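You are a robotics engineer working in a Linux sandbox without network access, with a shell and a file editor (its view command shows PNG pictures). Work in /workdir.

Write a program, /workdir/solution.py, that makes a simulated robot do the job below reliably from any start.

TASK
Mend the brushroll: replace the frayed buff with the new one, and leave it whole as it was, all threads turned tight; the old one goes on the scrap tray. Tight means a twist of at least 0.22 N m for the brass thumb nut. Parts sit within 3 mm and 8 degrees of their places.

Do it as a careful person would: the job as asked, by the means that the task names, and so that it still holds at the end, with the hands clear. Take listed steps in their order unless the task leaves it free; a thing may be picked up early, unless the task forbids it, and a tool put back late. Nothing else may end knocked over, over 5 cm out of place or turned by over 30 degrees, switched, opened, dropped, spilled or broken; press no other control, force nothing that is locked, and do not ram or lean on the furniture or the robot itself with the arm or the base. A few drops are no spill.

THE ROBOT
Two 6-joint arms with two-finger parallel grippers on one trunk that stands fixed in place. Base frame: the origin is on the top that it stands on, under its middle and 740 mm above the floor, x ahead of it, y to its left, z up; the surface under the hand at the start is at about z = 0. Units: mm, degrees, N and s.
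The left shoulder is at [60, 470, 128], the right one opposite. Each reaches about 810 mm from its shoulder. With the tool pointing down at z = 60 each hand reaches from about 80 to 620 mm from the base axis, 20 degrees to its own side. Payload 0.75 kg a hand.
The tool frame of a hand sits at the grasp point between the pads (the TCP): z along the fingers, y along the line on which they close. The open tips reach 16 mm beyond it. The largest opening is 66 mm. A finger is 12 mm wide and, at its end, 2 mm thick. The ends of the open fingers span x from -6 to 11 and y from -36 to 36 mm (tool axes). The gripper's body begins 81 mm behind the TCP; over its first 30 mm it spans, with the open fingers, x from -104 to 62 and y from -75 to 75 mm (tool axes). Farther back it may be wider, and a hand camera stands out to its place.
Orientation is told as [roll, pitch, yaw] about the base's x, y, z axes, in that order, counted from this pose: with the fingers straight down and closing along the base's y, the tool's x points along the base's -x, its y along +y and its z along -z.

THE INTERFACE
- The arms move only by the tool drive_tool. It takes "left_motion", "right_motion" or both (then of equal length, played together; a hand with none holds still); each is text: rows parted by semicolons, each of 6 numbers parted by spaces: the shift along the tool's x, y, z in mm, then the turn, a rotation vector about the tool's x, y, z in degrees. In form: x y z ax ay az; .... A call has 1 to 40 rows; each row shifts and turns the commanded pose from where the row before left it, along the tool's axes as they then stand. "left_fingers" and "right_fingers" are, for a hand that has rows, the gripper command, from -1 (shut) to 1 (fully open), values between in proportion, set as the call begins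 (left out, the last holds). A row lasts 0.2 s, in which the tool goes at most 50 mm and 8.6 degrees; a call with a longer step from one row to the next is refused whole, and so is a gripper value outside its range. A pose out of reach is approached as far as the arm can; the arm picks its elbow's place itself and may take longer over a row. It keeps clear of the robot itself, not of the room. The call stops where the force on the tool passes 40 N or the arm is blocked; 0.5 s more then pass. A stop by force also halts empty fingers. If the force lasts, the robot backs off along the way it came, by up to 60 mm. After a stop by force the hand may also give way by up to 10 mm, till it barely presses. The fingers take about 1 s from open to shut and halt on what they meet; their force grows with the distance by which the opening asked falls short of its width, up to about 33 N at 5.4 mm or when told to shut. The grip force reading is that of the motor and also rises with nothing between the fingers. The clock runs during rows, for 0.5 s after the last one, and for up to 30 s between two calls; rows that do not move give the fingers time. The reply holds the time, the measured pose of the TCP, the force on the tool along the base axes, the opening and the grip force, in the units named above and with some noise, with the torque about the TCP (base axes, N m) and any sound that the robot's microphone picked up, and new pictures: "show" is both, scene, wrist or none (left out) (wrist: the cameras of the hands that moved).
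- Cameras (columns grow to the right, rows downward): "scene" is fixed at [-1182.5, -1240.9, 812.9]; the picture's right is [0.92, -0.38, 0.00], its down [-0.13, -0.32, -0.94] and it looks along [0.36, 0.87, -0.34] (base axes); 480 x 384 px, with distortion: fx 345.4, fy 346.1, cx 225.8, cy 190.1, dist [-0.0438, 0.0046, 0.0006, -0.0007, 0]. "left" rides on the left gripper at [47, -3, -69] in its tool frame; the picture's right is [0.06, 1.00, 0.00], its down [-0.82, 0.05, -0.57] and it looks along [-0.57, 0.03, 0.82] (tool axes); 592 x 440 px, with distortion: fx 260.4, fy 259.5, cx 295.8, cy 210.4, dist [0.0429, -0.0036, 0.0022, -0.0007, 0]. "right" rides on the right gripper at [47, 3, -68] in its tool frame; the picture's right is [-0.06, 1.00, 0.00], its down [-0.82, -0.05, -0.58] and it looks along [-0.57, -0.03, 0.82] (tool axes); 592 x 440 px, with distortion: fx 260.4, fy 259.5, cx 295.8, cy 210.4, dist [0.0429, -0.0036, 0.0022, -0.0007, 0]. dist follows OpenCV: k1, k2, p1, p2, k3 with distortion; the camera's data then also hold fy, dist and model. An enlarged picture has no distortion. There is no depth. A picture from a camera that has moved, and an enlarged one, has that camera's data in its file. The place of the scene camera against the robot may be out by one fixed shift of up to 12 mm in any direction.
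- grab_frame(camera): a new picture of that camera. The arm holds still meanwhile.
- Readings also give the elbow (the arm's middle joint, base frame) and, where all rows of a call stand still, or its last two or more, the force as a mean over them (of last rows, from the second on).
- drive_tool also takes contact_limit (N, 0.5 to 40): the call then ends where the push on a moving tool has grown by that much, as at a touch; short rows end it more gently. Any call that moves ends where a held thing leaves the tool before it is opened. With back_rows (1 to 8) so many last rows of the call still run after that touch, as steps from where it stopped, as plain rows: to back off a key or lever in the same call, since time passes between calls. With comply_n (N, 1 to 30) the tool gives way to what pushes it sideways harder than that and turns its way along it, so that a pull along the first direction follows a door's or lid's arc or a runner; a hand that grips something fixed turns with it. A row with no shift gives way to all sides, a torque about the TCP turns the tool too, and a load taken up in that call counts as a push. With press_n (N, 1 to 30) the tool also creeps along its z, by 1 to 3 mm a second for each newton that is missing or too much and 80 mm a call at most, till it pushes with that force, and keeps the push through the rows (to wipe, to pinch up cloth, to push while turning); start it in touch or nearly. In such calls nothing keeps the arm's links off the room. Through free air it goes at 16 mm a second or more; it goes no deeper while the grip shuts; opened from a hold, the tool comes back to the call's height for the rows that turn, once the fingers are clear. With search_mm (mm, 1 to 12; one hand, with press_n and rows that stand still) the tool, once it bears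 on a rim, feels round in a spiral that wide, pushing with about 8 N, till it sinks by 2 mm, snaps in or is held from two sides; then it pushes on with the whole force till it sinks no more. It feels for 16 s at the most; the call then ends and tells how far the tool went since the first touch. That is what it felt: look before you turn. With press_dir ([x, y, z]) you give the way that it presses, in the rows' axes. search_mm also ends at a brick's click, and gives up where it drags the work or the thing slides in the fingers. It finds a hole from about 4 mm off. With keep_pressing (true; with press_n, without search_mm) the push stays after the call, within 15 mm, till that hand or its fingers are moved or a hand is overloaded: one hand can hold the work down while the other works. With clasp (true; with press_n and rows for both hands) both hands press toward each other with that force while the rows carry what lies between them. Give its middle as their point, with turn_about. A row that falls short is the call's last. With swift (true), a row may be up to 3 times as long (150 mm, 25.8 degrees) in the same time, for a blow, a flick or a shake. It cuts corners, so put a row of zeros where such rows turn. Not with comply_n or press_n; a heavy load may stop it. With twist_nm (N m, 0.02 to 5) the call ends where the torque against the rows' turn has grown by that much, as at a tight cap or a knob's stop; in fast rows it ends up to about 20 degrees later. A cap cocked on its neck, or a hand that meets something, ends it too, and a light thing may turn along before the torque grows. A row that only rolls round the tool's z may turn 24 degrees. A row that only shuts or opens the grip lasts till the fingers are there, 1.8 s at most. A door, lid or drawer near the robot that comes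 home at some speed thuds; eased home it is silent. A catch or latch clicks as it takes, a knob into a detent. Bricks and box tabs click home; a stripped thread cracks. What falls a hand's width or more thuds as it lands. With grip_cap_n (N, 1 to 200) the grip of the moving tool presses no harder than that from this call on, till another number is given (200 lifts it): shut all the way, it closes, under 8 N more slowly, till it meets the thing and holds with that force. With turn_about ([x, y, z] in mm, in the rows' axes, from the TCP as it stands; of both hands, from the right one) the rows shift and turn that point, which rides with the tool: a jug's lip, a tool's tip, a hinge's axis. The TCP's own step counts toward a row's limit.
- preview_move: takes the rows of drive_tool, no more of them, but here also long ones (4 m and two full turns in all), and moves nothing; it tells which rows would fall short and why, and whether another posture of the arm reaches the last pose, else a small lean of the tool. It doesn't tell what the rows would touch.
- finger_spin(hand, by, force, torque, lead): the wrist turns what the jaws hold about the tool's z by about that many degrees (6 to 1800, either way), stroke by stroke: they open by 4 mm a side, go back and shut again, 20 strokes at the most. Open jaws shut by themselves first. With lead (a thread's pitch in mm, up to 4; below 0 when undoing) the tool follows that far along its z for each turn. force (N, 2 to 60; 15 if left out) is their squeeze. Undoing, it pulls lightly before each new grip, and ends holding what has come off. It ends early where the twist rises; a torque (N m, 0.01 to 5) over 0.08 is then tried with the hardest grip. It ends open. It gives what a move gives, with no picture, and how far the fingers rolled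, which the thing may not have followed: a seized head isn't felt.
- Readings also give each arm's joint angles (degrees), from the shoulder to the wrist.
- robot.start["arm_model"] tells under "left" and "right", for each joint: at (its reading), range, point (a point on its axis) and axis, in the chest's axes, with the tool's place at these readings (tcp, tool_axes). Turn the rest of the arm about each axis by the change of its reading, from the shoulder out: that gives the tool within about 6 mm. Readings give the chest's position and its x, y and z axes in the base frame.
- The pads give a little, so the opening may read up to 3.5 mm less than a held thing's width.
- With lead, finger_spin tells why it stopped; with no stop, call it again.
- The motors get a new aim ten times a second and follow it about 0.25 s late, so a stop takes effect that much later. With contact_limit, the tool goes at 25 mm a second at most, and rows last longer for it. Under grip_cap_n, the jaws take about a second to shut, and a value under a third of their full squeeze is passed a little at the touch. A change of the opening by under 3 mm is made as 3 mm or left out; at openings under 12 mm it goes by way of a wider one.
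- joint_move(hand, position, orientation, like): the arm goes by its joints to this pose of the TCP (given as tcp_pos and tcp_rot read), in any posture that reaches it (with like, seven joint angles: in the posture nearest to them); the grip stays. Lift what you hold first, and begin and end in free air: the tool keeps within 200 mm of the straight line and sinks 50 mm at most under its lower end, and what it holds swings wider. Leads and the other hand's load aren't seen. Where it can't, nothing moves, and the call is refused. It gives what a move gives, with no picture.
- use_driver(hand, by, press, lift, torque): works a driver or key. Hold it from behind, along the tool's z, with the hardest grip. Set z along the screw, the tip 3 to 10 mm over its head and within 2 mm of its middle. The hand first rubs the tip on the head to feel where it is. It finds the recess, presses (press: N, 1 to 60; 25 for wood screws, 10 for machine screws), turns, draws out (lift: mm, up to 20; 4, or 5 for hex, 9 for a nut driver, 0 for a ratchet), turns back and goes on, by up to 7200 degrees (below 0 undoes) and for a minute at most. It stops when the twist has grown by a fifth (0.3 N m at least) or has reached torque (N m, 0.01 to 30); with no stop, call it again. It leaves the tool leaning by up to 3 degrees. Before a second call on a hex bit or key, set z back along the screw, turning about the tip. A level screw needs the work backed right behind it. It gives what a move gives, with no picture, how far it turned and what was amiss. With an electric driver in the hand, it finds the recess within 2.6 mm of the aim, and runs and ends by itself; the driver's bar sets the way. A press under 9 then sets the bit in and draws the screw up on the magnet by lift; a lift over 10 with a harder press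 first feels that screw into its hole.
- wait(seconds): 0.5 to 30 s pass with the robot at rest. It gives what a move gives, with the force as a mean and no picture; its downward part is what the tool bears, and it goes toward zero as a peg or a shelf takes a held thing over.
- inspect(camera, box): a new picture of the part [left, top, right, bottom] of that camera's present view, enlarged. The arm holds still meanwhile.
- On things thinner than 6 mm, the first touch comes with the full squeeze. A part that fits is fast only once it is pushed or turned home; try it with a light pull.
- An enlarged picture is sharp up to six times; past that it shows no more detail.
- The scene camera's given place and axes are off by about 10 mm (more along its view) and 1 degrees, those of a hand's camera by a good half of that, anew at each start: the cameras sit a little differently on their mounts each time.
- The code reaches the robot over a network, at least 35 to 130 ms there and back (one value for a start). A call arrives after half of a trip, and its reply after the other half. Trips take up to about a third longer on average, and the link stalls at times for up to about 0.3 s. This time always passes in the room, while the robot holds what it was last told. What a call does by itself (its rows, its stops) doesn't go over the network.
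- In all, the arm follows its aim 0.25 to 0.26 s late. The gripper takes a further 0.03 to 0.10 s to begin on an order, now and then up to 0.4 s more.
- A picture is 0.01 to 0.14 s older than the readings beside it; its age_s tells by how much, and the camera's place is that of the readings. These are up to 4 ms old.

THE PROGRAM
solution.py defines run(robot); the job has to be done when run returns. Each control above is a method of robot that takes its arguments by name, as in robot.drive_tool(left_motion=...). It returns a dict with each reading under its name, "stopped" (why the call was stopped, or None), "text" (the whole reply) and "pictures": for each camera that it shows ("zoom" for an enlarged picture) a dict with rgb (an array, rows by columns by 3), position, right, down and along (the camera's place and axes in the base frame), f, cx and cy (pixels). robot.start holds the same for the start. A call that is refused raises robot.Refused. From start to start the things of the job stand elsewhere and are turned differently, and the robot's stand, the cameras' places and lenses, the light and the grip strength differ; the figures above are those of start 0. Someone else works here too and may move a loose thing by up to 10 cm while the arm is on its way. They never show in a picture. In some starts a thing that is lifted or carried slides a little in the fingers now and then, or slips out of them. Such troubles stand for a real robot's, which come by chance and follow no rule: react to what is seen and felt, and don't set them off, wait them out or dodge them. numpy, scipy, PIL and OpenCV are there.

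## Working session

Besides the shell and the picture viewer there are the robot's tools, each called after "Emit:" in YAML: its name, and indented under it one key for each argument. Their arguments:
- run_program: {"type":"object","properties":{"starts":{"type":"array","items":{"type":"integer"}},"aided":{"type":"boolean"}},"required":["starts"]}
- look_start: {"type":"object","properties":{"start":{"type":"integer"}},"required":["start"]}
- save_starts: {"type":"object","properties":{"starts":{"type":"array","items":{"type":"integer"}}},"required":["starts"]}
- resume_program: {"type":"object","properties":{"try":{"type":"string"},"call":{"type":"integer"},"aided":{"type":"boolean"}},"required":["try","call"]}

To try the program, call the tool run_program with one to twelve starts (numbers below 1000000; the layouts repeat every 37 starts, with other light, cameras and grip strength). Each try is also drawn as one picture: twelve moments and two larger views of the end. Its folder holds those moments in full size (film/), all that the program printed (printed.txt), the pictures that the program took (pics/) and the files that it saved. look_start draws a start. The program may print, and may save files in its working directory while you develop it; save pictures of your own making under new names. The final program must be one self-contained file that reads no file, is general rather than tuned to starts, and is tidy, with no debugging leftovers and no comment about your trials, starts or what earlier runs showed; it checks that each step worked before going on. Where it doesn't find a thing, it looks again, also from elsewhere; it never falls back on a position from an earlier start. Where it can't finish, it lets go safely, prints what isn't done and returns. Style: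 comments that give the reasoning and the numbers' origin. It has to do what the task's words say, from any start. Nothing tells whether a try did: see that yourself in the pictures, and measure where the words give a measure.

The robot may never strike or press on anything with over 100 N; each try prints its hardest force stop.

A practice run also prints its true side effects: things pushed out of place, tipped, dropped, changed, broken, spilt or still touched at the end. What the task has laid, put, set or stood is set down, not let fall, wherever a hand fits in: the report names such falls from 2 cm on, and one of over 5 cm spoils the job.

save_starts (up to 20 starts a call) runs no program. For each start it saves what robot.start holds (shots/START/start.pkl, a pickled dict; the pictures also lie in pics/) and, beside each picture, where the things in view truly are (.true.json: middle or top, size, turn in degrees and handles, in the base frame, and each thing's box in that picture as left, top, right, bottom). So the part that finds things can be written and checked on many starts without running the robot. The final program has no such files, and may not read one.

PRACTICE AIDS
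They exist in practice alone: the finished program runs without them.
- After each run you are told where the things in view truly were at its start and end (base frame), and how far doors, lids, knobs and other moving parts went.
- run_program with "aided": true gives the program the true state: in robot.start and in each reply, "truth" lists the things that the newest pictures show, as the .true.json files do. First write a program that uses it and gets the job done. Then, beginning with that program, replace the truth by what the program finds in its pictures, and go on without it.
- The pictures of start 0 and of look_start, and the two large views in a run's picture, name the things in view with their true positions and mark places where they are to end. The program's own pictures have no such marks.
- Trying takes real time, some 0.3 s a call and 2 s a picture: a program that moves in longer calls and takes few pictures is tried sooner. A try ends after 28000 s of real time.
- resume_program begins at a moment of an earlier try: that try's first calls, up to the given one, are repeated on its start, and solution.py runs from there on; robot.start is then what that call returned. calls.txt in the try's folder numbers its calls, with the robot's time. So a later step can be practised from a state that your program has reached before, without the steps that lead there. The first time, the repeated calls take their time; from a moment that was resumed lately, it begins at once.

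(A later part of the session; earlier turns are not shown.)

```bash
cd /workdir && cat src/d_vision.py src/e_table.py
```

```text
# ---------------------------------------------------------------- the parts, and their poses in close pictures

class Part:
    """A round part. rims and seams are the radii of the edges and of the thin dark lines on its top face."""

    def __init__(self, name, seat, height, width, grip, rims, seams=(), underside=None):
        self.name, self.seat, self.height, self.width, self.grip = name, seat, height, width, grip
        self.top, self.rims, self.seams = seat + height, rims, seams
        # All its circles: radius, height above the part's middle, and whether they face up (1) or down (-1).
        self.circles = [(r, height / 2, 1) for r in rims + seams] + (underside or [(r, -height / 2, -1) for r in rims + seams])

    def rise(self, tilt):
        """The height of its middle above what it rests on, at a tilt in degrees."""
        return abs(heading(tilt)) @ [self.height / 2, self.width / 2, 0]


# Sizes in mm as measured on the brushroll; seat is the height of a part's underside on the spindle.
NUT = Part("thumb nut", 115, 19, 33, 25, (4.3, 16.75), underside=[(16.6, -3.7, -1), (9.8, -9.5, -1), (4.3, -9.5, -1)])
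FLANGE = Part("flange", 103, 12, 41, 20, (20.8,))
RING = Part("tan ring", 85, 18, 53, 15, (9.05, 13.4, 22.35))
OLD = Part("frayed buff", 67, 18, 52, 15, (26.85,), (13.9, 20.85))
NEW = Part("new buff", 67, 18, 52, 15, (26.85,), (13.9, 20.85))
TIP = Part("spindle's tip", 130, 0, 6, 0, (3.0,))


class Face:
    """A round face as seen: centre, normal, the share of its outlines that was found, and a side of its square hole."""

    def __init__(self, centre, normal, share, side=np.zeros(3)):
        self.centre, self.normal, self.share, self.side = centre, normal, share, side

    def moved(self, p, R):
        return Face(p + R @ self.centre, R @ self.normal, self.share, R @ self.side)


def plane_axes(normal):
    u = unit(np.cross(np.eye(3)[abs(normal).argmin()], normal))
    return np.array([u, np.cross(normal, u)])


def spokes_round(normal, count):
    angles = np.linspace(0, 2 * np.pi, count, endpoint=False)
    return np.c_[np.cos(angles), np.sin(angles)] @ plane_axes(normal)


def smooth(view, pixels):
    """A picture's colours on a root scale, which evens out the camera's grain, and blurred."""
    return cv2.GaussianBlur(np.sqrt(view.rgb.astype(np.float32) + 4), (0, 0), pixels)


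def rectified(view, centre, normal, half, cell):
    """The picture as seen square on to a plane: colours, validity, points."""
    steps = np.arange(-round(half / cell), round(half / cell) + 1) * cell
    points = centre + np.stack(np.meshgrid(steps, steps, indexing="ij"), -1) @ plane_axes(normal)
    pixels = cell * view.f[0] / np.linalg.norm(centre - view.p)
    colours, seen = view.sample(points, smooth(view, max(0.5 * pixels, 0.8)))
    return colours, seen, points


def edge_field(colours, seen, faint=0.12):
    """Edge directions as complex numbers of twice the angle, of size 1 at clear edges whatever the contrast."""
    a, b = np.gradient(cv2.GaussianBlur(colours, (0, 0), 0.8), axis=(0, 1))
    energy = (a * a + b * b).mean(-1)
    field = np.dstack([(a * a - b * b).mean(-1), (2 * a * b).mean(-1), energy])
    field = cv2.GaussianBlur(field * cv2.erode(seen.astype(np.uint8), disc(4))[..., None], (0, 0), 1.0)
    return (field[..., 0] + 1j * field[..., 1]) / (field[..., 2] + faint ** 2)


def correlate(field, kernel):
    return sum(cv2.filter2D(part(field).astype(np.float32), -1, part(kernel).astype(np.float32), borderType=cv2.BORDER_CONSTANT)
               for part in (np.real, np.imag))


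def circle_kernel(radii, cell):
    """Correlated with an edge field, this gives 1 at the centre of perfect circles."""
    n = int(max(radii) / cell) + 3
    z = np.add.outer(np.arange(-n, n + 1), 1j * np.arange(-n, n + 1))
    weight = sum(np.exp(-0.5 * (abs(z) - r / cell) ** 2) / np.sqrt(r) for r in radii)
    return weight / weight.sum() * np.exp(2j * np.angle(z))


def outline_points(view, image, part, centre, normal, reach):
    """Rays to the strongest edge (or darkest line) across each of the part's circles, with their radii."""
    spokes = spokes_round(normal, 72)
    steps = np.arange(-reach - 0.3, reach + 0.31, 0.05)
    rays, radii = [], []
    for radius in part.rims + part.seams:
        points = centre + spokes[:, None] * (radius + steps)[:, None]
        colours, seen = view.sample(points, image)
        before, after = colours[:, :-12] - colours[:, 6:-6], colours[:, 12:] - colours[:, 6:-6]
        strength = (before + after).mean(-1) if radius in part.seams else np.linalg.norm(colours[:, 9:-3] - colours[:, 3:-9], axis=-1)
        best = strength.argmax(1)
        good = seen.all(1) & (best > 0) & (best < strength.shape[1] - 1) & (strength.max(1) > 0.25)
        rays.append(points[good, best[good] + 6] - view.p)
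        radii.append(np.full(good.sum(), radius))
    return np.concatenate(rays), np.concatenate(radii)


def fit_face(view, part, centre, normal, depth, tilt):
    """Fit the circles to the picture; depth (mm) and tilt (degrees) say how unsure the given plane is."""
    image = smooth(view, 1.0)
    axes, sight = plane_axes(normal), unit(centre - view.p)

    def pose(x):
        return centre + x[:2] @ axes + x[2] * sight, rot(x[3:] @ axes) @ normal

    def misses(x):
        c, n = pose(x)
        return np.linalg.norm(view.p + rays * ((c - view.p) @ n / (rays @ n))[:, None] - c, axis=1) - radii

    x = np.zeros(5)
    for reach in (1.6, 1.0, 0.7):
        rays, radii = outline_points(view, image, part, *pose(x), reach * min(1, part.width / 12))
        if len(rays) < 12:
            return Face(centre, normal, 0.0)
        x = least_squares(lambda x: np.r_[misses(x), 0.4 * x[2:] / [depth, tilt, tilt]], x, loss="soft_l1", f_scale=0.15).x
    return Face(*pose(x), (abs(misses(x)) < 0.45).sum() / (72 * len(part.rims + part.seams)))


def square_side(view, face, inner=3.5, outer=8.3):
    """Direction of a side of the square hole: the commonest edge direction, taken modulo 90 degrees, round the centre."""
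    colours, seen, points = rectified(view, face.centre, face.normal, outer + 1, 0.1)
    distance = np.linalg.norm(points - face.centre, axis=-1)
    edges = edge_field(colours, seen, 0.2)[(distance > inner) & (distance < outer)]
    angles = np.arange(0, 90, 0.25)
    votes = np.exp(-0.5 * (wrap(np.degrees(np.angle(edges))[:, None] / 2 - angles, 90) / 4) ** 2).T @ abs(edges)
    return heading(angles[votes.argmax()])[:2] @ plane_axes(face.normal)


def is_yellow(view, face):
    """By the log ratio of green to blue, 15 mm from the centre: brass and tan have over 0.6, steel and cloth under 0.25."""
    colours, _ = view.sample(face.centre + 15 * spokes_round(face.normal, 72)[None])
    return np.median(tint(colours)[..., 1]) > 0.42


def find_face(view, part, centre, normal=UP, reach=12.0, depth=3.0, tilt=3.0):
    """The part's top face within reach mm of where it is expected, or None."""
    radii, cell = part.rims + part.seams, 0.2 if part is TIP else 0.4
    best = (-1.0, None)
    for shift in np.arange(-(depth // 3), depth // 3 + 1) * 3:
        colours, seen, points = rectified(view, centre + shift * normal, normal, reach + max(radii) + 2, cell)
        score = correlate(edge_field(colours, seen), circle_kernel(radii, cell))
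        score[np.linalg.norm(points - centre - shift * normal, axis=-1) > reach] = -1
        best = max(best, (score.max(), points.reshape(-1, 3)[score.argmax()]), key=lambda found: found[0])
    face = fit_face(view, part, best[1], normal, depth, tilt)
    face.score = best[0]; face.yellow = is_yellow(view, face)  #D
    face.side = square_side(view, face)
    return face


def contour(part, middle, normal, eye):
    """The points of a part's circles that show to an eye, and their tangents."""
    spokes, sight = spokes_round(normal, 36), unit(eye - middle)
    shown = [spokes[(side * normal @ sight > 0.2) | ((radius > part.width / 2 - 1) & (spokes @ sight > 0.2))]
             for radius, _, side in part.circles]
    points = [middle + level * normal + radius * out for (radius, level, _), out in zip(part.circles, shown)]
    return np.concatenate(points), np.cross(normal, np.concatenate(shown))


def find_tumbled(views, part, near):
    """The top face of a part that lies any way up within 25 mm of a place, from views all round it.

    All poses are tried against blurred edges, and the best are refined against sharper ones."""
    fields = []
    for view in views:
        edges = edge_field(smooth(view, 0.8), np.ones(view.rgb.shape[:2]))
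        edges, pixels = np.dstack([edges.real, edges.imag]).astype(np.float32), view.f[0] / np.linalg.norm(near - view.p)
        fields.append({blur: cv2.GaussianBlur(edges, (0, 0), blur * pixels) for blur in (1.5, 0.6, 0.2)})

    def agreement(middles, normal, blur):
        total, count, middle = np.zeros(len(middles)), 1, middles.mean(0)
        for view, field in zip(views, fields):
            points, tangents = contour(part, middle, normal, view.p)
            if len(points):
                uv, shifts = view.project(points), view.project(middles) - view.project(middle)
                across = -np.exp(2j * np.angle((view.project(points + tangents) - uv) @ [1j, 1]))
                found = cv2.remap(field[blur], (uv + shifts[:, None]).astype(np.float32), None, cv2.INTER_LINEAR)
                total, count = total + found[..., 0] @ across.real + found[..., 1] @ across.imag, count + len(points)
        return total / count

    def refined(middle, normal, blur):
        def turned(x):
            return rot(2 * x[3:] @ plane_axes(normal)) @ normal
        fit = minimize(lambda x: -agreement((middle + x[:3])[None], turned(x), blur)[0], np.zeros(5), method="Nelder-Mead",
                       options={"initial_simplex": 3 * blur * np.eye(6, 5, -1), "xatol": 0.1, "fatol": 1e-3})
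        return -fit.fun, middle + fit.x[:3], turned(fit.x)

    steps, guesses = np.arange(-24, 25, 3.0), []
    grid = np.stack(np.meshgrid(steps, steps, np.arange(0, 21, 4.0)), -1).reshape(-1, 3)    # it may lie on the foot or a board
    for tilt in range(0, 181 if part is NUT else 91, 10):
        middles = grid + at(near, part.rise(tilt))
        for turn in np.linspace(0, 360, int(36 * heading(tilt)[1]) + 1, endpoint=False):
            normal = rot(tilt * heading(turn)) @ UP
            scores = agreement(middles, normal, 1.5)
            guesses.append((scores.max(), middles[scores.argmax()], normal))
    for keep, blur in ((20, 0.6), (4, 0.2)):
        guesses = [refined(middle, normal, blur) for _, middle, normal in sorted(guesses, key=lambda guess: -guess[0])[:keep]]
    share, middle, normal = max(guesses, key=lambda guess: guess[0])
    normal = normal if part is NUT or normal[2] > 0 else -normal          # the other parts are alike on both sides
    # Seen edge on, a disc also fits long straight edges; but these fit as well when it is slid along them.
    slid = middle + np.outer([-0.6, 0.6], part.width * heading(bearing(normal) + 90))
    share -= 1.3 * max(0, *(agreement(other[None], normal, 0.6)[0] for other in slid))
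    return Face(middle + normal * part.height / 2, normal, share)


# ---------------------------------------------------------------- what lies where on the table

CELL = 2.0
FOOT_RADIUS, FOOT_HEIGHT = 72.0, 20.0    # the stand's red foot
TRAY_SIZE, TRAY_FLOOR = 100.0, 2.0


def share_in(mask, kernel):
    return cv2.filter2D(mask.astype(np.float32), -1, (kernel / kernel.sum()).astype(np.float32), borderType=cv2.BORDER_CONSTANT)


def band(inner, outer, yaw=None):
    """Kernel of the cells between two circles or, with a yaw, two squares (half sizes in mm)."""
    steps = np.arange(-45, 46) * CELL
    z = np.add.outer(steps, 1j * steps)
    if yaw is not None:
        z = z * np.exp(-1j * np.radians(yaw))
    size = abs(z) if yaw is None else np.maximum(abs(z.real), abs(z.imag))
    return (size >= inner) & (size <= outer)


class Table:
    """The median of many views, laid on the level of the parts' tops.

    Colours are taken relative to the wood's in each view, which cancels the light and the camera's cast."""

    def __init__(self, views, level=18.0):
        x, y = np.meshgrid(np.arange(-100, 540, CELL), np.arange(-700, 900, CELL), indexing="ij")
        self.points = np.stack([x, y, np.full_like(x, level)], -1)
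        layers = np.full((len(views), *x.shape, 3), np.inf, np.float32)
        for layer, view in zip(layers, views):
            top, seen = view.sample(self.points, cv2.GaussianBlur(view.rgb, (0, 0), 0.8))
            seen &= view.past_fingers(self.points) & (np.linalg.norm(self.points - view.p, axis=-1) < 1.9 * view.p[2])
            wood = bare_wood(top, seen)
            if wood.sum() > 500:
                layer[seen] = np.log((top[seen] + 6.0) / (np.median(top[wood], 0) + 6.0))
        count = np.isfinite(layers[..., 0]).sum(0)
        middle = np.take_along_axis(np.sort(layers, 0), (np.maximum(count - 1, 0) // 2)[None, ..., None], 0)[0]
        # The trunk and the two arms' feet stand on the table too.
        self.seen = (count > 0) & (np.hypot(x, y) > 75) & (np.hypot(x - 50, abs(y) - 470) > 125)
        self.colour = colour = np.where(self.seen[..., None], middle, 0)
        self.light = colour.mean(-1)
        redder, yellower = colour[..., 0] - colour[..., 1], colour[..., 1] - colour[..., 2]
        red, grey = (redder - yellower > 0.45) & (redder > 0.1), (redder < -0.1) & (yellower < -0.12)
        # The leaflets stand in a row at the far side: a white band wider than anything else, and all behind it.
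        wide = cv2.morphologyEx(share_in(grey, np.ones((3, 91))), cv2.MORPH_DILATE, np.ones((7, 99))) > 0.85
        self.paper = np.maximum.accumulate(wide & (x > 360), 0) | (x > 520)
        self.fronts = minimum_filter1d(x[self.paper.argmax(0), 0], 61)
        self.red, self.grey = red & ~self.paper, grey & ~self.paper
        self.white = self.grey & (self.light > 0.2)
        self.wood = self.seen & (abs(redder) < 0.14) & (abs(yellower) < 0.18) & (abs(self.light + 0.2) < 0.65)

    def distance_to(self, p):
        return np.linalg.norm((self.points - p)[..., :2], axis=-1)

    def far_edge(self, y):
        """The x at which the leaflets begin, or those up to 60 mm to either side."""
        return np.interp(y, self.points[0, :, 1], self.fronts)

    def peaks(self, score, least, most=1):
        """The places of the best scores, at least 50 mm apart."""
        found = []
        while len(found) < most and score.max() > least:
            found.append(self.points.reshape(-1, 3)[score.argmax()])
            score = np.where(self.distance_to(found[-1]) < 50, -np.inf, score)
        return found

    def best(self, score, least):
        return next((at(p, 0) for p in self.peaks(score, least)), None)

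    def stand(self):
        """The middle of the red foot, or None."""
        return self.best(share_in(self.red, band(36, FOOT_RADIUS)) - share_in(self.red, band(FOOT_RADIUS + 2, FOOT_RADIUS + 14)), 0.45)

    def tray(self):
        """The middle of a grey square that has no wood in it but wood round it, or None."""
        metal = np.where(self.seen & ~self.paper, 0.7 * self.grey + 0.3 * (~self.wood & ~self.red), 0.4)
        half = TRAY_SIZE / 2
        return self.best(np.max([share_in(metal, band(half - 16, half, yaw)) - share_in(metal, band(half + 3, half + 13, yaw))
                                 for yaw in range(0, 90, 10)], 0), 0.55)

    def outlines(self, part):
        """Places that show the part's rims, clearest first. Of the two buffs only the new one is white."""
        score = correlate(edge_field(6 * self.colour, self.seen & ~self.paper, 0.4), circle_kernel(part.rims, CELL))
        if part.seams:
            score *= (share_in(self.white, band(8, 24)) > 0.5) == (part is NEW)
        self.score = score  #D
        return self.peaks(score, 0.3, 8)

    def blobs(self, part, before):
        """Small patches that may be the part, whichever way it lies: white ones for the new buff, else such as are new."""
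        if part is NEW:
            strength = self.white * (2 * (self.colour[..., 2] - self.colour[..., 0])) ** 2    # pale boards are less blue
        else:
            strength = (before.wood | before.red) & self.seen & ~(self.wood | self.red | self.paper)
        score = share_in(strength, band(0, 15)) - share_in(strength, band(36, 46))
        return self.peaks(score * (share_in(self.paper, band(0, 14)) < 0.01), 0.25, 10)

    def buff_at_foot(self, axis):
        """The middle of the disc that best covers what grey or white sticks out from the stand's foot, or None."""
        distance = self.distance_to(axis)
        votes = (1.0 * self.grey - self.wood) * (distance > FOOT_RADIUS + 2)
        return self.best((share_in(votes, band(0, 27)) - 2 * share_in(votes > 0, band(32, 40))) * (distance < 110), 0.04)
```

```bash
cd /workdir && cat src/f_look.py src/h_fetch.py
```

```text
# ---------------------------------------------------------------- looking

# Where the left hand looks from at first (x, y, z, yaw, lean), the right one mirrored: the views
# cover the table, and differ enough in height and turn for the calibration to tell the errors apart.
SURVEY = [(300, 250, 270, 0, 0), (270, 130, 250, 0, 0), (150, 150, 260, 0, 0), (150, 250, 200, -40, -10),
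          (230, 200, 190, -85, 5), (220, 130, 195, -30, 15), (200, 180, 220, 40, -12), (210, 60, 260, -110, 0)]
# The same for the table's two ends, where a part may have rolled.
FAR_ENDS = [(260, 380, 260, 0, 0), (260, 520, 260, 10, 0), (230, 680, 260, 50, 0), (120, 760, 260, 80, 0),
            (330, 760, 260, 45, 5), (330, 640, 260, 20, 5), (260, 560, 260, -60, 0)]
ORNAMENTS = 290.0                    # beyond this y the table holds ornaments, up to 112 mm high
# Points on the gripper in its own frame: its body's front, the corner of its camera, and its open fingertips.
BODY = np.array([(x, y, -81) for x in np.linspace(-104, 62, 7) for y in np.linspace(-75, 75, 7)] + [(64, 0, -57)])
FINGERTIPS = np.array([(0, -35, 16), (0, 35, 16)])


class Lookout:
    """Keeps track of where things are, with the hands' cameras."""

    def __init__(self, robot):
        self.arms = [Arm(robot, "left"), Arm(robot, "right")]
        self.working = self.table = self.first_table = self.axis = self.tray = None
        self.spots = {}                  # the middle of the top of each part that is off the spindle

    def park(self, arm):
        home = np.array([230, arm.side * 380, 280.0])
        if np.linalg.norm(arm.pose(arm.aim)[0] - home) > 20:
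            arm.travel(home, down(0))

    def engage(self, arm):
        """One hand works at a time; the other keeps out of its way."""
        self.park(self.arms[arm.side > 0])
        self.working = arm
        return arm

    def on_spindle(self, p):
        return flat(p - self.axis) < 20

    def note(self, part, p):
        self.spots[part] = p
        if self.on_spindle(p):
            del self.spots[part]

    def headroom(self, arm, p):
        """How much higher (mm) the arm reaches over a place than the work there needs."""
        return arm.ceiling(p) - (175 if self.on_spindle(p) else 70)

    def arm_for(self, place, then=None):
        """The arm that best reaches both places or, if none does, the first. In a near tie the working arm goes on."""
        def margin(arm):
            here, there = self.headroom(arm, place), self.headroom(arm, place if then is None else then)
            both = min(here, there)
            return (both + 15 * (arm is self.working) if both > 0 else 0), here
        return max(self.arms, key=margin)

    def survey(self, stations):
        views = []
        for arm in self.arms:
            self.engage(arm)
            for x, y, z, yaw, lean in stations:
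                arm.travel(np.array([x, arm.side * y, z]), down(arm.side * yaw, lean))
                views.append(arm.look())
        return views

    def get_bearings(self):
        """Calibrate the arms, map the table, and find the stand and the tray; from more places if need be."""
        views = []
        for shift in (0, 40, -40):
            views += self.survey(np.add(SURVEY, [0, abs(shift), 0, shift, 0]))
            miss, shared = calibrate(self.arms, views, (30, 45, 8, 3))
            log('calib', miss, shared, *[a.errors for a in self.arms]); resave(views)  #D
            self.table = Table(views)
            stand, tray = self.table.stand(), self.table.tray()
            log('stand', stand, 'tray', tray)  #D
            if miss < 0.6 and shared > 60 and stand is not None and tray is not None:
                self.axis, self.tray, self.first_table = stand, tray, self.first_table or self.table
                return views
        raise Trouble("the stand and the scrap tray were not both found")

    def too_far(self, p, R):
        """How far (mm) the gripper's body in this pose would reach into the leaflets."""
        body = p + BODY @ R.T
        return max((body[:, 0] - self.table.far_edge(body[:, 1])).max() - 8, 0)

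    def crowding(self, p, R):
        """How far (mm) the gripper in this pose would come inside a safe distance from other things."""
        def nearness(points, centre, radius, height):
            gaps = np.maximum(np.linalg.norm((points - centre)[:, :2], axis=1) - radius, points[:, 2] - height)
            return max(20 - gaps.min(), 0)

        body, tips = p + BODY @ R.T, p + FINGERTIPS @ R.T
        low = [(self.axis, FOOT_RADIUS, FOOT_HEIGHT), (self.tray, 68, 24)] + [(spot, 27, 19) for spot in self.spots.values()]
        tall = [(self.axis, 27, NUT.top), (np.zeros(3), 40, np.inf)]       # the brushroll and the robot's trunk
        return (self.too_far(p, R) + max(np.minimum(body[:, 1] - ORNAMENTS, 125 - body[:, 2]).max(), 0) / 2
                + sum(nearness(body, *thing) for thing in low + tall)
                + 3 * max(nearness(tips, *thing) for thing in low if flat(p - thing[0]) > 25))

    def best_yaw(self, arm, p, yaws=None, lean=0.0):
        """Of these yaws the least twisted one that leaves the gripper room."""
        yaws = arm.facing(p) + np.arange(-150, 151, 10) if yaws is None else yaws
        return min(yaws, key=lambda yaw: self.awkwardness(arm, p, down(yaw, lean)))

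    def awkwardness(self, arm, p, R):
        """The wrist's twist in degrees, with heavy penalties for crowding and for a wrist that is out of range."""
        wrist, twist = p - HAND * R[:, 2] - arm.shoulder, abs(arm.twist(p, R))
        strain = max(np.linalg.norm(wrist) - STRETCH + 25, 170 - flat(wrist), 0) + max(twist - 165, 0)
        return twist + 8 * self.crowding(p, R) + 200 * strain

    def hover(self, arm, point, ahead=8.0):
        """Bring the camera over a point, with the TCP this far past it and the fingers above everything."""
        p, yaws = at(point, max(point[2] + 45, 165)), arm.facing(point) + np.arange(-150, 151, 10)
        yaw = self.best_yaw(arm, p, [yaw for yaw in yaws if arm.ceiling(p + ahead * heading(yaw)) >= p[2]] or [arm.facing(p)])
        p = p + ahead * heading(yaw)
        arm.travel(arm.in_reach(p - [self.too_far(p, down(yaw)), 0, 0]), down(yaw))

    def vantage(self, arm, p):
        """The nearest place that the arm reaches with its fingers clear of the trunk and the leaflets."""
        return arm.in_reach(np.array([np.clip(p[0], 130, min(self.table.far_edge(p[1]) - 55, 400)), p[1], p[2]]))

    def look_round(self, arm, p):
        """Three views from above a place, a third of a turn apart, so that nothing stays hidden by the fingers."""
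        eye = self.vantage(arm, np.array([min(p[0], 360), p[1], 240]))
        views = []
        for turn in (-120, 0, 120):
            arm.travel(eye, down(arm.facing(eye) + turn))
            views.append(arm.look())
        return views

    def sight(self, arm, part, centre):
        """Close looks from above at a part whose top should be about here: its face, or None."""
        threaded = self.on_spindle(centre)
        # On the spindle it may have stuck anywhere up to the tip. From above, the part under it then has
        # the same outline at another height; but yellow and grey parts take turns in the stack.
        heights = np.arange(part.top, TIP.top + part.height + 4, 9) if threaded else [centre[2]]
        least = 0.82 if part is NUT and not threaded else 0.7     # upside down, the nut still shows two thirds of its outlines
        for ahead in (8, -20):           # from a second angle in case of glare
            self.hover(arm, centre, ahead)
            view = arm.zoom(centre, 25 + part.width / 2)
            for z in heights:
                face = find_face(view, part, at(centre, z), reach=25)
                lf('sight', view, part, face)  #D
                if face.share > least and (not threaded or is_yellow(view, face) == (part in (NUT, RING))):
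                    return face
        return None

    def sight_aslant(self, arm, part, centre):
        """Slanting looks from all round at a part that may lie any way up: its face, or None."""
        views = []
        for turn in range(-150, 151, 60):
            # At this height the camera and the gripper's body pass over the leaflets.
            eye = self.vantage(arm, at(centre, 218) - 110 * heading(arm.facing(centre) + turn))
            if flat(centre - eye) > 30:
                with suppress(Mishap):
                    arm.travel(eye, down(bearing(centre - eye)))
                    views.append(arm.zoom(at(centre, 25), 35 + part.width / 2))
        if len(views) < 2:
            return None
        face = find_tumbled(views, part, centre)
        lf('aslant', views[0], part, face)  #D
        return face if face.share > 0.42 else None

    def places(self, part):
        """Where a part may be, likeliest first. A wider look is only taken when the places before it have failed."""
        last = self.spots.get(part, at(self.axis, part.top))
        yield last
        tried, views = [spot for other, spot in self.spots.items() if other is not part], []
        for look, within in ((lambda: self.look_round(self.engage(self.arm_for(last)), last), 140),
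                             (self.get_bearings, np.inf), (lambda: self.survey(FAR_ENDS), np.inf)):
            yield at(self.axis, part.top)
            views += look()
            lying, tumbled = Table(views, part.height).outlines(part), Table(views, 0.65 * part.width).blobs(part, self.first_table)
            log('outlines', *lying, 'blobs', *tumbled)  #D
            for found, most in ((lying, 2), ([p for p in tumbled if flat(p - last) < within], 5)):
                fresh = [at(p, part.height) for p in found
                         if min(flat(p - other) for other in tried + [self.axis]) > 28 and (part is OLD or flat(p - self.tray) > 65)]
                tried += fresh[:most]
                yield from fresh[:most]
        yield at(self.tray, TRAY_FLOOR + part.height)

    def search(self, part, then=None):
        """Look for a part, with the arm that can take it on to a further place: that arm and the part's face, or None."""
        for place in self.places(part):
            with suppress(Mishap):
                arm = self.engage(self.arm_for(place, then))
                face = self.sight(arm, part, place) or (None if self.on_spindle(place) else self.sight_aslant(arm, part, place))
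                if face:
                    self.note(part, face.centre)
                    return arm, face
        return None

    def locate(self, part, then=None):
        found = self.search(part, then) or self.search(part, then)
        if not found:
            raise Trouble(f"the {part.name} is nowhere to be seen")
        return found

    def find_tip(self, arm):
        """Fix the spindle's axis from its tip. Returns the bearing of a side of its square shank."""
        tip, faces = at(self.axis, TIP.top), []
        for back in (5, 12, -1):         # the camera looks nearly straight down on it, past what the hand holds
            self.hover(arm, tip, arm.mount[0][0] + arm.errors[6] - back)
            view = arm.zoom(tip, 22)
            faces.append(find_face(view, TIP, tip, reach=18, depth=0.1, tilt=0.1))
            lf('tip', view, TIP, faces[-1])  #D
            if faces[-1].share > 0.85:
                break
        face = max(faces, key=lambda face: face.share)
        if face.share < 0.65:
            raise Astray("the spindle is not where it was")
        self.axis = at(face.centre, 0)
        return bearing(face.side)

    def free_spot(self, arms, room=58):
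        """Bare wood that these arms reach, with about this much room round it, near the stand and far from the table's edge."""
        table = self.table
        taken = ~cv2.morphologyEx(table.wood.astype(np.uint8), cv2.MORPH_CLOSE, disc(5)).astype(bool)
        for p, radius in [(self.axis, FOOT_RADIUS), (self.tray, 70)] + [(spot, 27) for spot in self.spots.values()]:
            taken |= table.distance_to(p) < radius
        free = cv2.distanceTransform((~taken).astype(np.uint8), cv2.DIST_L2, 5) * CELL
        away, (x, y) = table.distance_to(self.axis), np.moveaxis(table.points, -1, 0)[:2]
        cost = away + 3 * np.maximum(165 - away, 0) + 8 * np.maximum(room - free, 0) + 2 * np.maximum(abs(x - 235) - 85, 0)
        cost += 3 * np.maximum(170 - np.hypot(x, y), 0)
        for arm in arms:
            cost += np.where(arm.ceiling(table.points) > 85, np.maximum(200 - arm.ceiling(table.points), 0), np.inf)
        cost[(free < 40) | (away < 115) | (y > ORNAMENTS - 50)] = np.inf
        spots = table.peaks(-cost, -np.inf)
        if not spots:
            raise Trouble("there is no free place on the table")
        return at(spots[0], 0)


# ---------------------------------------------------------------- getting a part to lie flat and free

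LEANS = (-40, -20, 0, 20, 40)        # leaning farther, the gripper's body would touch the table
CLEAR_OF_FOOT = 96.0                 # distance from the spindle at which a buff lies beside the foot, less the map's error
RIDING = 5.0                         # the stand leans by 8 degrees or more on top of a buff, by 2 with one wedged in


class Fetcher(Handler):
    """Rights parts that have tumbled, and frees a buff that is caught under the stand."""

    snags = ()                           # grips that were blocked: the way up the fingers, and the way from what blocked them

    def lay_flat(self, part, then=None):
        """Like locate, but a part that is askew or on the stand's foot is first laid flat on the table."""
        for _ in range(5):
            arm, face = self.locate(part, then)
            if self.on_spindle(face.centre) or (tilt_of(face.normal) < 12 and flat(face.centre - self.axis) > CLEAR_OF_FOOT - 4):
                return arm, face
            self.turn_up(arm, part, face)
        raise Mishap(f"the {part.name} will not lie flat")

    def righting_grips(self, arm, part, face):
        """Ways to take a tilted part across its level diameter: cost, pose, lean at the release, and the tilt left then."""
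        tilt, middle = tilt_of(face.normal), face.centre - face.normal * part.height / 2
        for yaw in bearing(face.normal) + np.arange(0, 360, 180 if 12 < tilt < 168 else 15):
            slant = np.degrees(np.arctan2(-face.normal @ heading(yaw), face.normal[2]))      # in the sense of the hand's lean
            for lean in LEANS:
                R = down(yaw, lean)
                p = middle - 10 * R[:, 2]                     # the tips go 6 mm past its middle, but stay off the table
                p[2] = max(p[2], middle[2] - part.rise(tilt) + 20)
                cost = self.awkwardness(arm, p, R) + abs(lean) * (2 if middle[1] < ORNAMENTS else 10)
                cost += 1000 * sum((-R[:, 2] - back) @ away < 0.15 for back, away in self.snags)
                for release in range(LEANS[0], LEANS[-1] + 1, 5):
                    left = wrap(slant + release - lean)
                    yield cost + 4 * abs(left) + 30 * max(abs(left) - 55, 0), p, R, release, left

    def turn_up(self, arm, part, face):
        """Carry a part to a free place and turn it toward upright by leaning the hand; from upside down that takes two goes."""
        _, p, R, release, left = min(self.righting_grips(arm, part, face), key=lambda grip: grip[0])
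        log('turn up', _, p, to_rpy(R), release, left)  #D
        arm.travel(p - 50 * R[:, 2], R)
        arm.settle(p - 30 * R[:, 2], R, 1.5)
        if arm.glide(p, R, 6) > 5:
            self.snags += ((-R[:, 2], unit(np.cross(arm.torque, UP) + 1e-6)),)
            self.let_go(arm)
            raise Mishap(f"the hand met something beside the {part.name}")
        self.take_hold(arm, part, face)
        self.snags = ()
        arm.glide(p + 40 * UP, R, 10, 12)
        del self.spots[part]
        spot = self.free_spot([arm], 85)
        self.spots[part] = at(spot, part.height)
        yaw = self.best_yaw(arm, at(spot, 25), lean=release)
        R, middle = down(yaw, release), self.held.centre - self.held.normal * part.height / 2

        def tcp(tilt):
            """Where the TCP is when the part, at this tilt, rests with its edge on the spot."""
            inward = np.sign(left) * heading(tilt) @ [part.width / 2, -part.height / 2, 0]
            p = at(spot, part.rise(tilt)) + inward * heading(yaw) - R @ middle
            return at(p, max(p[2], 20))

        arm.travel(tcp(abs(left)) + 30 * UP, R)
        arm.glide(tcp(abs(left)), R, 6, 5)
        if abs(left) < 70:               # it pivots between the pads, down on its face
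            arm.glide(tcp(0), R, 4, 6)
        st(arm, 'turned')  #D
        p, R = arm.pose()
        self.spots[part] = at(p + R @ middle, part.height)
        self.let_go(arm)

    def caught_buff(self):
        """Find the stand afresh. Returns the middle of a buff that shows at its foot, or None."""
        table = Table(self.look_round(self.engage(self.arm_for(self.axis)), self.axis))
        if table.stand() is None:
            table = Table(self.get_bearings())
        self.axis = table.stand()
        middle = table.buff_at_foot(self.axis)
        log('at foot', self.axis, middle, middle is not None and flat(middle - self.axis), time.strftime('%T'))  #D
        return middle

    def is_loose(self, middle):
        """Whether a buff at the foot lies clear of it, or has sprung out and stands on its edge."""
        distance = flat(middle - self.axis)
        if FOOT_RADIUS < distance < CLEAR_OF_FOOT:
            face = self.sight_aslant(self.working, NEW, middle)
            return face is not None and tilt_of(face.normal) > 40
        return distance >= CLEAR_OF_FOOT

    def find_top(self):
        """The nut's face on a stand that may lean, and the direction of its spindle."""
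        arm, guess = self.engage(self.arm_for(self.axis)), at(self.axis, NUT.top + 10)
        self.hover(arm, guess + 25 * UP, -10)
        view = arm.zoom(guess, 70)
        # Riding on the buff, the stand leans by up to 20 degrees, which puts the nut 45 mm off its place.
        nut = max((find_face(view, NUT, guess + 130 * at(normal, 0), normal, 20, 12, 6)
                   for normal in [UP] + [rot(14 * heading(turn)) @ UP for turn in range(0, 360, 45)]), key=lambda face: face.share)
        lf('stand', view, NUT, nut)  #D
        if nut.share < 0.55:
            raise Mishap("the top of the stand is not seen")
        return nut, unit(nut.centre - at(self.axis, nut.centre[2] - NUT.top + FOOT_HEIGHT))

    def bear_down(self, nut, axis, seconds, way):
        """Hold the stand by its nut and press on it, which slowly squeezes out a buff from under its foot."""
        p = nut.centre - 7 * axis + 11 * UP
        arm = self.engage(max(self.arms, key=lambda arm: arm.ceiling(p + 15 * heading(way))))
        R = down(self.best_yaw(arm, p, [way, way + 180]))     # the jaws close across the way that the stand is to go
        arm.travel(arm.in_reach(p + 28 * UP), R)
        arm.glide(p, R, 7)
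        self.shut_on(arm, NUT, NUT.grip)
        with suppress(Mishap):
            if (nut.centre - NUT.top * axis)[2] - FOOT_RADIUS * flat(axis) > 9:
                # It balances on the buff; only with its rim on the table does the foot act as a wedge.
                p = arm.in_reach(p + 40 * heading(way) - 4 * UP)
                arm.go(p, R, 2)
            arm.glide(p - 25 * UP, R, 5, 10)
            st(arm, 'pressing')  #D
            level = arm.pose()[0][2]
            for _ in range(int(np.ceil(seconds / 10))):
                arm.read(arm.robot.wait(seconds=10))
                st(arm, 'waited')  #D
                if abs(arm.pose()[0][2] - level) > 5:         # the foot has ridden up on the buff, or come off it
                    break
        arm.relax()
        self.let_go(arm)

    def draw_out(self, middle):
        """Pinch the part of a buff that sticks out, leaning away from the brushroll, and pull it from under the foot."""
        out = unit(middle - self.axis)
        arm = self.engage(self.arm_for(middle + 100 * out))
        tips = at(self.axis + max(flat(middle - self.axis), FOOT_RADIUS + 4) * out, 7)
        R = min(down(bearing(-out), 30), down(bearing(out), -30), key=lambda R: self.awkwardness(arm, tips - 16 * R[:, 2], R))
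        p = tips - R @ [2.5, 0, 16]
        arm.travel(p + 15 * out + 40 * UP, R)
        arm.settle(p + 8 * out + 20 * UP, R, 1.5)
        if arm.glide(p, R, 6) < 5:
            arm.shut(20)
            st(arm, 'pinched')  #D
            with suppress(Mishap):       # raised at its outer end, the buff lets the foot slide off it
                arm.go(p + 16 * UP + 45 * out, R, 0.7)
                arm.read(arm.robot.wait(seconds=8))
            st(arm, 'pulled')  #D
            arm.relax()
            arm.glide(at(arm.pose()[0], p[2]), R, 4, 5)
            self.spots[NEW] = at(middle + arm.pose()[0] - p, NEW.height)
        arm.open()
        arm.go(arm.pose()[0] + 10 * out + 40 * UP, R, 10)

    def free_new_buff(self):
        """Find the new buff. If it shows under the stand, which is too heavy to lift, or shows nowhere, work it out from there."""
        last, lean = np.inf, 180.0
        for round_ in range(30):
            middle = self.caught_buff()
            distance = 0 if middle is None else flat(middle - self.axis)
            loose = middle is not None and self.is_loose(middle)
            if loose:
                self.spots[NEW] = at(middle, NEW.height)
            if (loose or (middle is None and last > 60)) and self.search(NEW):
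                return self.get_bearings()
            last = distance
            with suppress(Mishap):
                nut, axis = self.find_top()
                if tilt_of(axis) < RIDING and nut.centre[2] > NUT.top + NEW.height / 2:       # balanced on top of it
                    self.bear_down(nut, axis, 100, lean)
                elif tilt_of(axis) < RIDING:                  # a pinch would make the wedged buff throw the stand off
                    lean = bearing(nut.normal)
                    self.bear_down(nut, axis, 100, 135 * round_ if middle is None else bearing(self.axis - middle))
                elif distance < FOOT_RADIUS:                  # it creeps out by about a millimetre in 8 s
                    self.bear_down(nut, axis, min(8 * (FOOT_RADIUS + 4 - distance), 150), bearing(axis))
                else:
                    self.draw_out(middle)
        raise Trouble("the new buff is neither on the table nor to be got from under the stand")

    def ready_new_buff(self):
        """Before anything is taken apart, make sure that the new buff can be had."""
        for place in self.table.outlines(NEW)[:2]:
            with suppress(Mishap):
                if flat(place - self.axis) > CLEAR_OF_FOOT and self.sight(self.engage(self.arm_for(place)), NEW, place):
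                    self.spots[NEW] = place
                    return
        self.spots[NEW] = at(self.tray, NEW.height)
        self.free_new_buff()
```

```bash
cd /workdir && cat dbg.py; cat e28.py; ls; ls runs 2>/dev/null | tail -20
```

```text
import pickle, time, builtins, os
np.set_printoptions(precision=2, suppress=True, linewidth=190)
LOG=open('log.txt','w'); COUNT=[0,0]; REPLAY=None; EXTRA=False
def log(*a): builtins.print(*a,file=LOG,flush=True)
def v1(v): return '['+' '.join('%.1f'%x for x in v)+']'
def st(a,tag=''):
    p,R=a.pose(); log(tag,'c%d t=%.0f'%(COUNT[1],a.reply['clock']),a.name[0],v1(p),v1(to_rpy(R)),'F',v1(a.force),'Tz',a.torque[2],'w',a.width,a.squeeze,'lag',v1(a.aim-a.q),a.reply['stopped'] or '',a.reply.get('sound') or '')
def seen_by(v):
    COUNT[0]+=1; name='v%03d'%COUNT[0]; v.tag=name
    pickle.dump(dict(rgb=v.rgb,f=v.f,centre=v.centre,dist=v.dist,p=v.p,R=v.R,tool=v.tool(),width=v.width,load=v.load),open(name+'.pkl','wb'))
    return v
def resave(views):
    for v in views: pickle.dump(dict(rgb=v.rgb,f=v.f,centre=v.centre,dist=v.dist,p=v.p,R=v.R,tool=v.tool(),width=v.width,load=v.load),open(v.tag+'.pkl','wb'))
def lf(tag,v,part,f): log('  SEE',tag,v.tag,part.name,v1(f.centre),'n',f.normal,'share %.2f score %.2f y%d side %.1f'%(f.share,getattr(f,'score',0),getattr(f,'yellow',0),wrap(bearing(f.side),90)))
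KEY=('brushroll stand','buff','frayed buff','tan bristle ring','clamping flange','brass thumb nut','scrap tray')
class Spy:
    "counts calls, logs sounds and (when aided) every change of the true state"
    def __init__(s,r):
        s.r=r; s.Refused=r.Refused; s.last={}; s.old=open('/workdir/runs/%s/replies.pkl'%REPLAY[0],'rb') if REPLAY else None
        s.start=pickle.load(s.old) if REPLAY else r.start; s.out=open('replies.pkl','wb'); s.note(s.start)
    def note(s,rep):
        pickle.dump(rep,s.out); s.out.flush()
        for t in rep.get('truth') or []:
            if t['name'] in KEY:
                k=(t['centre'],t['yaw'],t['tilt'])
                if s.last.get(t['name'])!=k: s.last[t['name']]=k; log('      TRUE',t['name'],*k)
        for l in rep.get('text','').splitlines():
            if any(w in l.lower() for w in ('sound','heard','short','left the','microphone')): log('      TEXT c%d'%COUNT[1],l[:300])
    def __getattr__(s,n):
        def f(**k):
            COUNT[1]+=1; rep=pickle.load(s.old) if REPLAY and COUNT[1]<=REPLAY[1] else getattr(s.r,n)(**k); s.note(rep); return rep
        return f
def guarded(f):
    def g(robot):
        try: f(robot)
        except Exception as e:
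            import traceback; log(traceback.format_exc()); builtins.print('CRASH',repr(e))
    return g
def fresh(robot,old):
    "a new Job in the middle of an earlier try"
    now=robot.start; robot=Spy(robot); robot.start=pickle.load(open('/workdir/runs/%s/replies.pkl'%old,'rb')); j=Job(robot)
    for a in j.arms: a.read(now); a.aim=a.q.copy()
    return robot,j
def tools(robot,j):
    L=lambda n:robot.last.get(n,([0,0,0],0))
    rel=lambda:int(wrap(L('brass thumb nut')[1]-L('brushroll stand')[1]))
    def note(a,tag=''): print('%s%.2f@%d%s'%(tag,a.torque[2],rel(),' HEARD' if 'heard' in a.reply['text'] else ''),end=' ')
    def fresh_grip():
        a,face=j.locate(NUT); j.axis=at(face.centre,0); j.grip(a,NUT,face); a.load=0; return a
    def zs(): return 'z%d/%d/%d st%d,%d,%d'%(*[L(n)[0][2] for n in ('brass thumb nut','clamping flange','tan bristle ring')],*L('brushroll stand')[0][:2],L('brushroll stand')[1])
    def breakaway():
        a=fresh_grip(); note(a,'|| g'); a.shut(HARDEST); note(a,'G'); r0=rel()
        for _ in range(4):
            a.roll(2.5,2.5); note(a)
            if rel()-r0>=3: break
        a.open(40); a.shut(HARDEST)
        for _ in range(2): a.roll(8,8); note(a,'f')
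        a.roll(100,20); note(a,'free '); j.let_go(a); print(zs())
    return rel,note,fresh_grip,zs,breakaway
def run(robot):
    robot=Spy(robot); j=Job(robot); j.get_bearings()
    rel,note,fresh_grip,zs,breakaway=tools(robot,j)
    print('orig',zs(),end=' '); breakaway()
    k=int(abs(j.axis[0]))//2%3
    for mode in ('ASF'*2)[k:k+3]:
        a=fresh_grip(); print(mode,end=' ')
        if mode=='S':
            r=a.read(robot.finger_spin(hand=a.name,by=300,force=20,torque=0.35,lead=1)); note(a,'spin '); print(r['stopped'],r.get('fingers rolled'),end=' ')
            a.aim=a.q.copy()
        else:
            a.open(46); j.wind_up(a,150); a.shut(20); a.roll(-280,10,twist_nm=0.15); note(a,'stop ')
        if mode=='A':
            for _ in range(8): a.shut(HARDEST); a.roll(-6,6); note(a); a.open(40)
        if mode=='F':
            for _ in range(3): a.shut(HARDEST); a.roll(-20,20); note(a); a.open(40)
        j.let_go(a); note(a,'open '); print(zs(),end=' '); breakaway()
a1.py
a2.py
build.py
bursts.py
c_arm_old.py
dbg.py
devlib.py
dv.py
e.py
e1.py
e10.py
e11.py
e12.py
e13.py
e14.py
e15.py
e16.py
e17.py
e18.py
e19.py
e2.py
e20.py
e21.py
e22.py
e23.py
e24.py
e25.py
e26.py
e27.py
e28.py
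e3.py
e4.py
e5.py
e6.py
e7.py
e8.py
e9.py
elib.py
g1.py
kin.py
lg
lib0.py
lib1.py
m.py
m1.png
m2.png
mh
mont.py
off.py
offcal.py
p.py
p1.py
p2.py
p3.py
pics
rl
rounds.py
rp.py
runs
rv.py
sfm.py
shots
show.py
solution.py
src
src_v1
src_v2
src_v3
src_v4
src_v5
start0
stops.py
sub.py
summ.py
t1.py
t10.py
t11.py
t12.py
t13.py
t14.py
t15.py
t16.py
t17.py
t18.py
t19.py
t2.py
t3.py
t4.py
t5.py
t6.py
t7.py
t8.py
t9.py
040_start35
040_start80
040_start87
040_start9
041_start2
042_start100
042_start104
042_start106
042_start22
042_start26
042_start30
042_start31
042_start32
042_start96
043_start80
044_start80
045_start4
045_start5
045_start6
045_start7
```

```bash
cd /workdir && for d in runs/045_*; do echo $d; cat $d/printed.txt | cut -c1-420; done; ls runs/045_start4; grep -h twists runs/040_*/log.txt runs/042_*/log.txt
```

```text
runs/045_start4
orig z124/109/94 st193,-90,-89 || g0.10@0 G0.11@0 -0.08@0 -0.06@3 f-0.07@10 f-0.10@19 free -0.06@118 z125/109/94 st193,-90,-89
S spin -0.01@-70 the twist at the wrist rose to the torque asked for 155.0 open 0.01@-70 z124/109/94 st193,-90,-89 || g-0.07@-70 G-0.06@-70 -0.09@-68 -0.06@-65 f-0.06@-57 f-0.10@-49 free -0.11@51 z124/109/94 st193,-90,-89
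F stop -0.31@-6 0.40@-17 0.43@-33 0.33@-34 open 0.03@-34 z124/109/94 st193,-90,-89 || g0.00@-34 G-0.06@-34 -0.16@-32 -0.11@-30 f-0.61@-29 f-0.10@-20 free -0.07@80 z125/109/94 st193,-90,-89
A stop -0.25@0 0.34@-4 0.42@-8 0.09@-13 0.55@-17 0.57@-18 0.50@-20 0.09@-24 0.09@-28 open 0.03@-28 z124/109/94 st193,-90,-89 || g0.10@-28 G0.07@-28 -0.08@-26 -0.07@-24 f-0.07@-21 f-0.05@-13 free -0.06@87 z125/109/94 st193,-90,-89
runs/045_start5
orig z124/109/94 st155,127,-108 || g-0.03@0 G0.00@0 -0.12@2 -0.12@4 f-0.09@12 f-0.10@20 free -0.09@120 z125/109/94 st155,127,-108
A stop -0.23@-1 0.17@-6 0.40@-9 0.33@-9 0.19@-9 0.43@-9 0.52@-13 0.55@-16 0.49@-18 open -0.05@-18 z124/109/94 st155,127,-108 || g-0.02@-18 G-0.02@-18 -0.10@-16 -0.06@-14 f-0.12@-6 f-0.12@2 free -0.08@102 z125/109/94 st155,127,-108
S spin -0.02@-162 the twist at the wrist rose to the torque asked for 270.0 open -0.02@-162 z124/109/94 st152,127,-110 || g-0.04@-162 G0.01@-162 -0.20@-160 -0.20@-158 f-0.06@-150 f-0.09@-142 free -0.11@-42 z124/109/94 st152,127,-110
F stop -0.30@-44 0.51@-49 0.47@-52 0.35@-52 open 0.03@-52 z124/109/94 st152,127,-111 || g-0.04@-52 G-0.03@-52 -0.11@-50 -0.13@-47 f-0.06@-39 f-0.07@-32 free -0.10@69 z125/109/94 st152,127,-111
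runs/045_start6
orig z124/109/94 st296,63,-71 || g0.04@0 G0.04@0 -0.10@2 -0.13@5 f-0.11@12 f-0.07@20 free -0.09@120 z125/109/94 st296,63,-71
S spin -0.07@0 the twist at the wrist rose to the torque asked for 175.0 open 0.00@0 z124/109/94 st295,63,-71 || g0.06@0 G0.02@0 -0.06@2 -0.10@4 f-0.09@12 f-0.12@20 free -0.10@119 z125/109/94 st295,63,-71
F stop -0.19@-1 0.56@-12 0.41@-29 0.52@-29 open -0.01@-29 z124/109/94 st295,63,-72 || g0.06@-29 G0.05@-29 -0.27@-29 -0.15@-28 -0.09@-25 f-0.53@-24 f-0.06@-15 free -0.09@85 z125/109/94 st295,63,-72
A stop -0.26@3 0.39@0 0.45@-5 0.60@-10 0.67@-13 0.48@-13 0.33@-13 0.11@-19 0.19@-19 open -0.02@-19 z124/109/94 st295,63,-72 || g0.02@-19 G0.02@-19 -0.06@-17 -0.12@-14 f-0.11@-14 f-0.37@-14 free -0.07@85 z125/109/94 st295,63,-72
runs/045_start7
orig z124/109/94 st298,-69,-46 || g-0.03@0 G-0.02@0 -0.06@2 -0.06@4 f-0.07@12 f-0.09@20 free -0.05@119 z125/109/94 st298,-69,-46
A stop -0.29@-4 0.40@-7 0.52@-12 0.64@-16 0.45@-16 0.35@-16 0.21@-16 0.20@-16 0.14@-19 open 0.01@-19 z124/109/94 st298,-69,-46 || g0.01@-19 G0.04@-19 -0.20@-18 -0.10@-15 f-0.31@-15 f-0.28@-10 free -0.08@90 z125/109/94 st298,-69,-46
S spin -0.03@-54 the twist at the wrist rose to the torque asked for 232.0 open -0.01@-54 z124/109/94 st302,-76,-53 || g0.00@-54 G0.00@-54 -0.52@-54 -0.62@-53 -0.54@-53 -0.32@-50 f-0.14@-43 f-0.12@-35 free -0.06@66 z125/109/94 st302,-76,-53
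F stop -0.22@4 0.51@-10 0.20@-22 0.16@-35 open 0.03@-36 z124/109/94 st302,-75,-53 || g0.04@-36 G0.07@-36 -0.20@-34 -0.17@-31 f-0.22@-31 f-0.31@-31 free -0.09@66 z125/109/94 st302,-75,-53
calls.txt
film
film.png
log.txt
pics
printed.txt
replies.pkl
solution.py
v001.pkl
v002.pkl
v003.pkl
v004.pkl
v005.pkl
v006.pkl
v007.pkl
v008.pkl
v009.pkl
v010.pkl
v011.pkl
v012.pkl
v013.pkl
v014.pkl
v015.pkl
v016.pkl
v017.pkl
v018.pkl
v019.pkl
v020.pkl
v021.pkl
v022.pkl
v023.pkl
twists [0.26 0.35 0.46 0.42] 0.09
twists [0.29 0.41 0.37 0.21 0.49] 0.09
twists [0.39 0.11 0.51 0.42] 0.1
twists [0.04 0.1  0.   0.   0.1  0.11 0.26 0.05 0.21 0.4  0.04 0.   0.15 0.16] 0.08
twists [0.29 0.39 0.51 0.43] 0.09
twists [ 0.01 -0.01 -0.04  0.26  0.02 -0.15  0.14  0.1   0.31  0.23  0.39  0.18  0.15  0.01] 0.095
twists [0.17 0.39 0.37 0.11 0.44] 0.09
twists [0.27 0.38 0.45 0.3  0.27 0.12 0.06 0.23 0.42] 0.08499999999999999
twists [0.25 0.35 0.07 0.48 0.01 0.36] 0.08
twists [-0.01  0.11 -0.01 -0.01 -0.04  0.11  0.25  0.    0.34  0.12  0.12  0.21  0.34  0.46] 0.09
twists [0.01 0.03 0.02 0.   0.26 0.11 0.03 0.08 0.18 0.3  0.3  0.34 0.25 0.57] 0.07
twists [ 0.14  0.5   0.02 -0.01 -0.04  0.01  0.    0.37  0.03  0.02  0.14  0.24  0.22  0.17] 0.1
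twists [0.   0.41 0.41 0.01 0.46] 0.07
twists [0.32 0.42 0.39 0.14 0.03 0.01 0.04 0.18 0.02 0.01 0.05 0.2  0.12 0.46] 0.08
twists [0.27 0.39 0.49 0.39] 0.07
twists [0.23 0.02 0.04 0.39 0.43 0.16 0.17 0.39] 0.07500000000000001
twists [0.27 0.37 0.42 0.41] 0.08
twists [0.24 0.35 0.02 0.57 0.45] 0.07
twists [0.39 0.42 0.44] 0.08
```

```bash
cd /workdir && cat bursts.py; python bursts.py runs/040_* runs/042_* 2>&1 | cut -c1-400
```

```text
import sys,re
for d in sys.argv[1:]:
    print('==',d); S=N=None; out=[]; tip=None; on=False
    for l in open(f'runs/{d}/log.txt'):
        l=l.strip().replace(',','')
        if l.startswith('TRUE brushroll'): S=[float(x) for x in re.findall(r'-?[\d.]+',l)]
        elif l.startswith('TRUE brass'): N=[float(x) for x in re.findall(r'-?[\d.]+',l)]
        elif l.startswith('SEE tip'): tip=[float(x) for x in re.search(r'\[([^]]*)\]',l)[1].split()]; out=[]
        elif l.startswith('settled'): out.append('S')
        elif l.startswith(('burst','run down','STOPPED')) and tip:
            p=[float(x) for x in re.search(r'\[([^]]*)\]',l)[1].split()]
            out.append('%s(%.0f,%.0f z%.0f) T%s rel%d st%d,%d,%d'%(l[0],p[0]-tip[0],p[1]-tip[1],p[2],re.search(r'Tz (\S+)',l)[1],(N[3]-S[3])%360,S[0],S[1],S[3]))
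    k=max(i for i,o in enumerate(out) if o[0]=='r')
    print(' | '.join(out[k:]))
== runs/040_start0
Traceback (most recent call last):
  File "/workdir/bursts.py", line 4, in <module>
    for l in open(f'runs/{d}/log.txt'):
             ~~~~^^^^^^^^^^^^^^^^^^^^^
FileNotFoundError: [Errno 2] No such file or directory: 'runs/runs/040_start0/log.txt'
```

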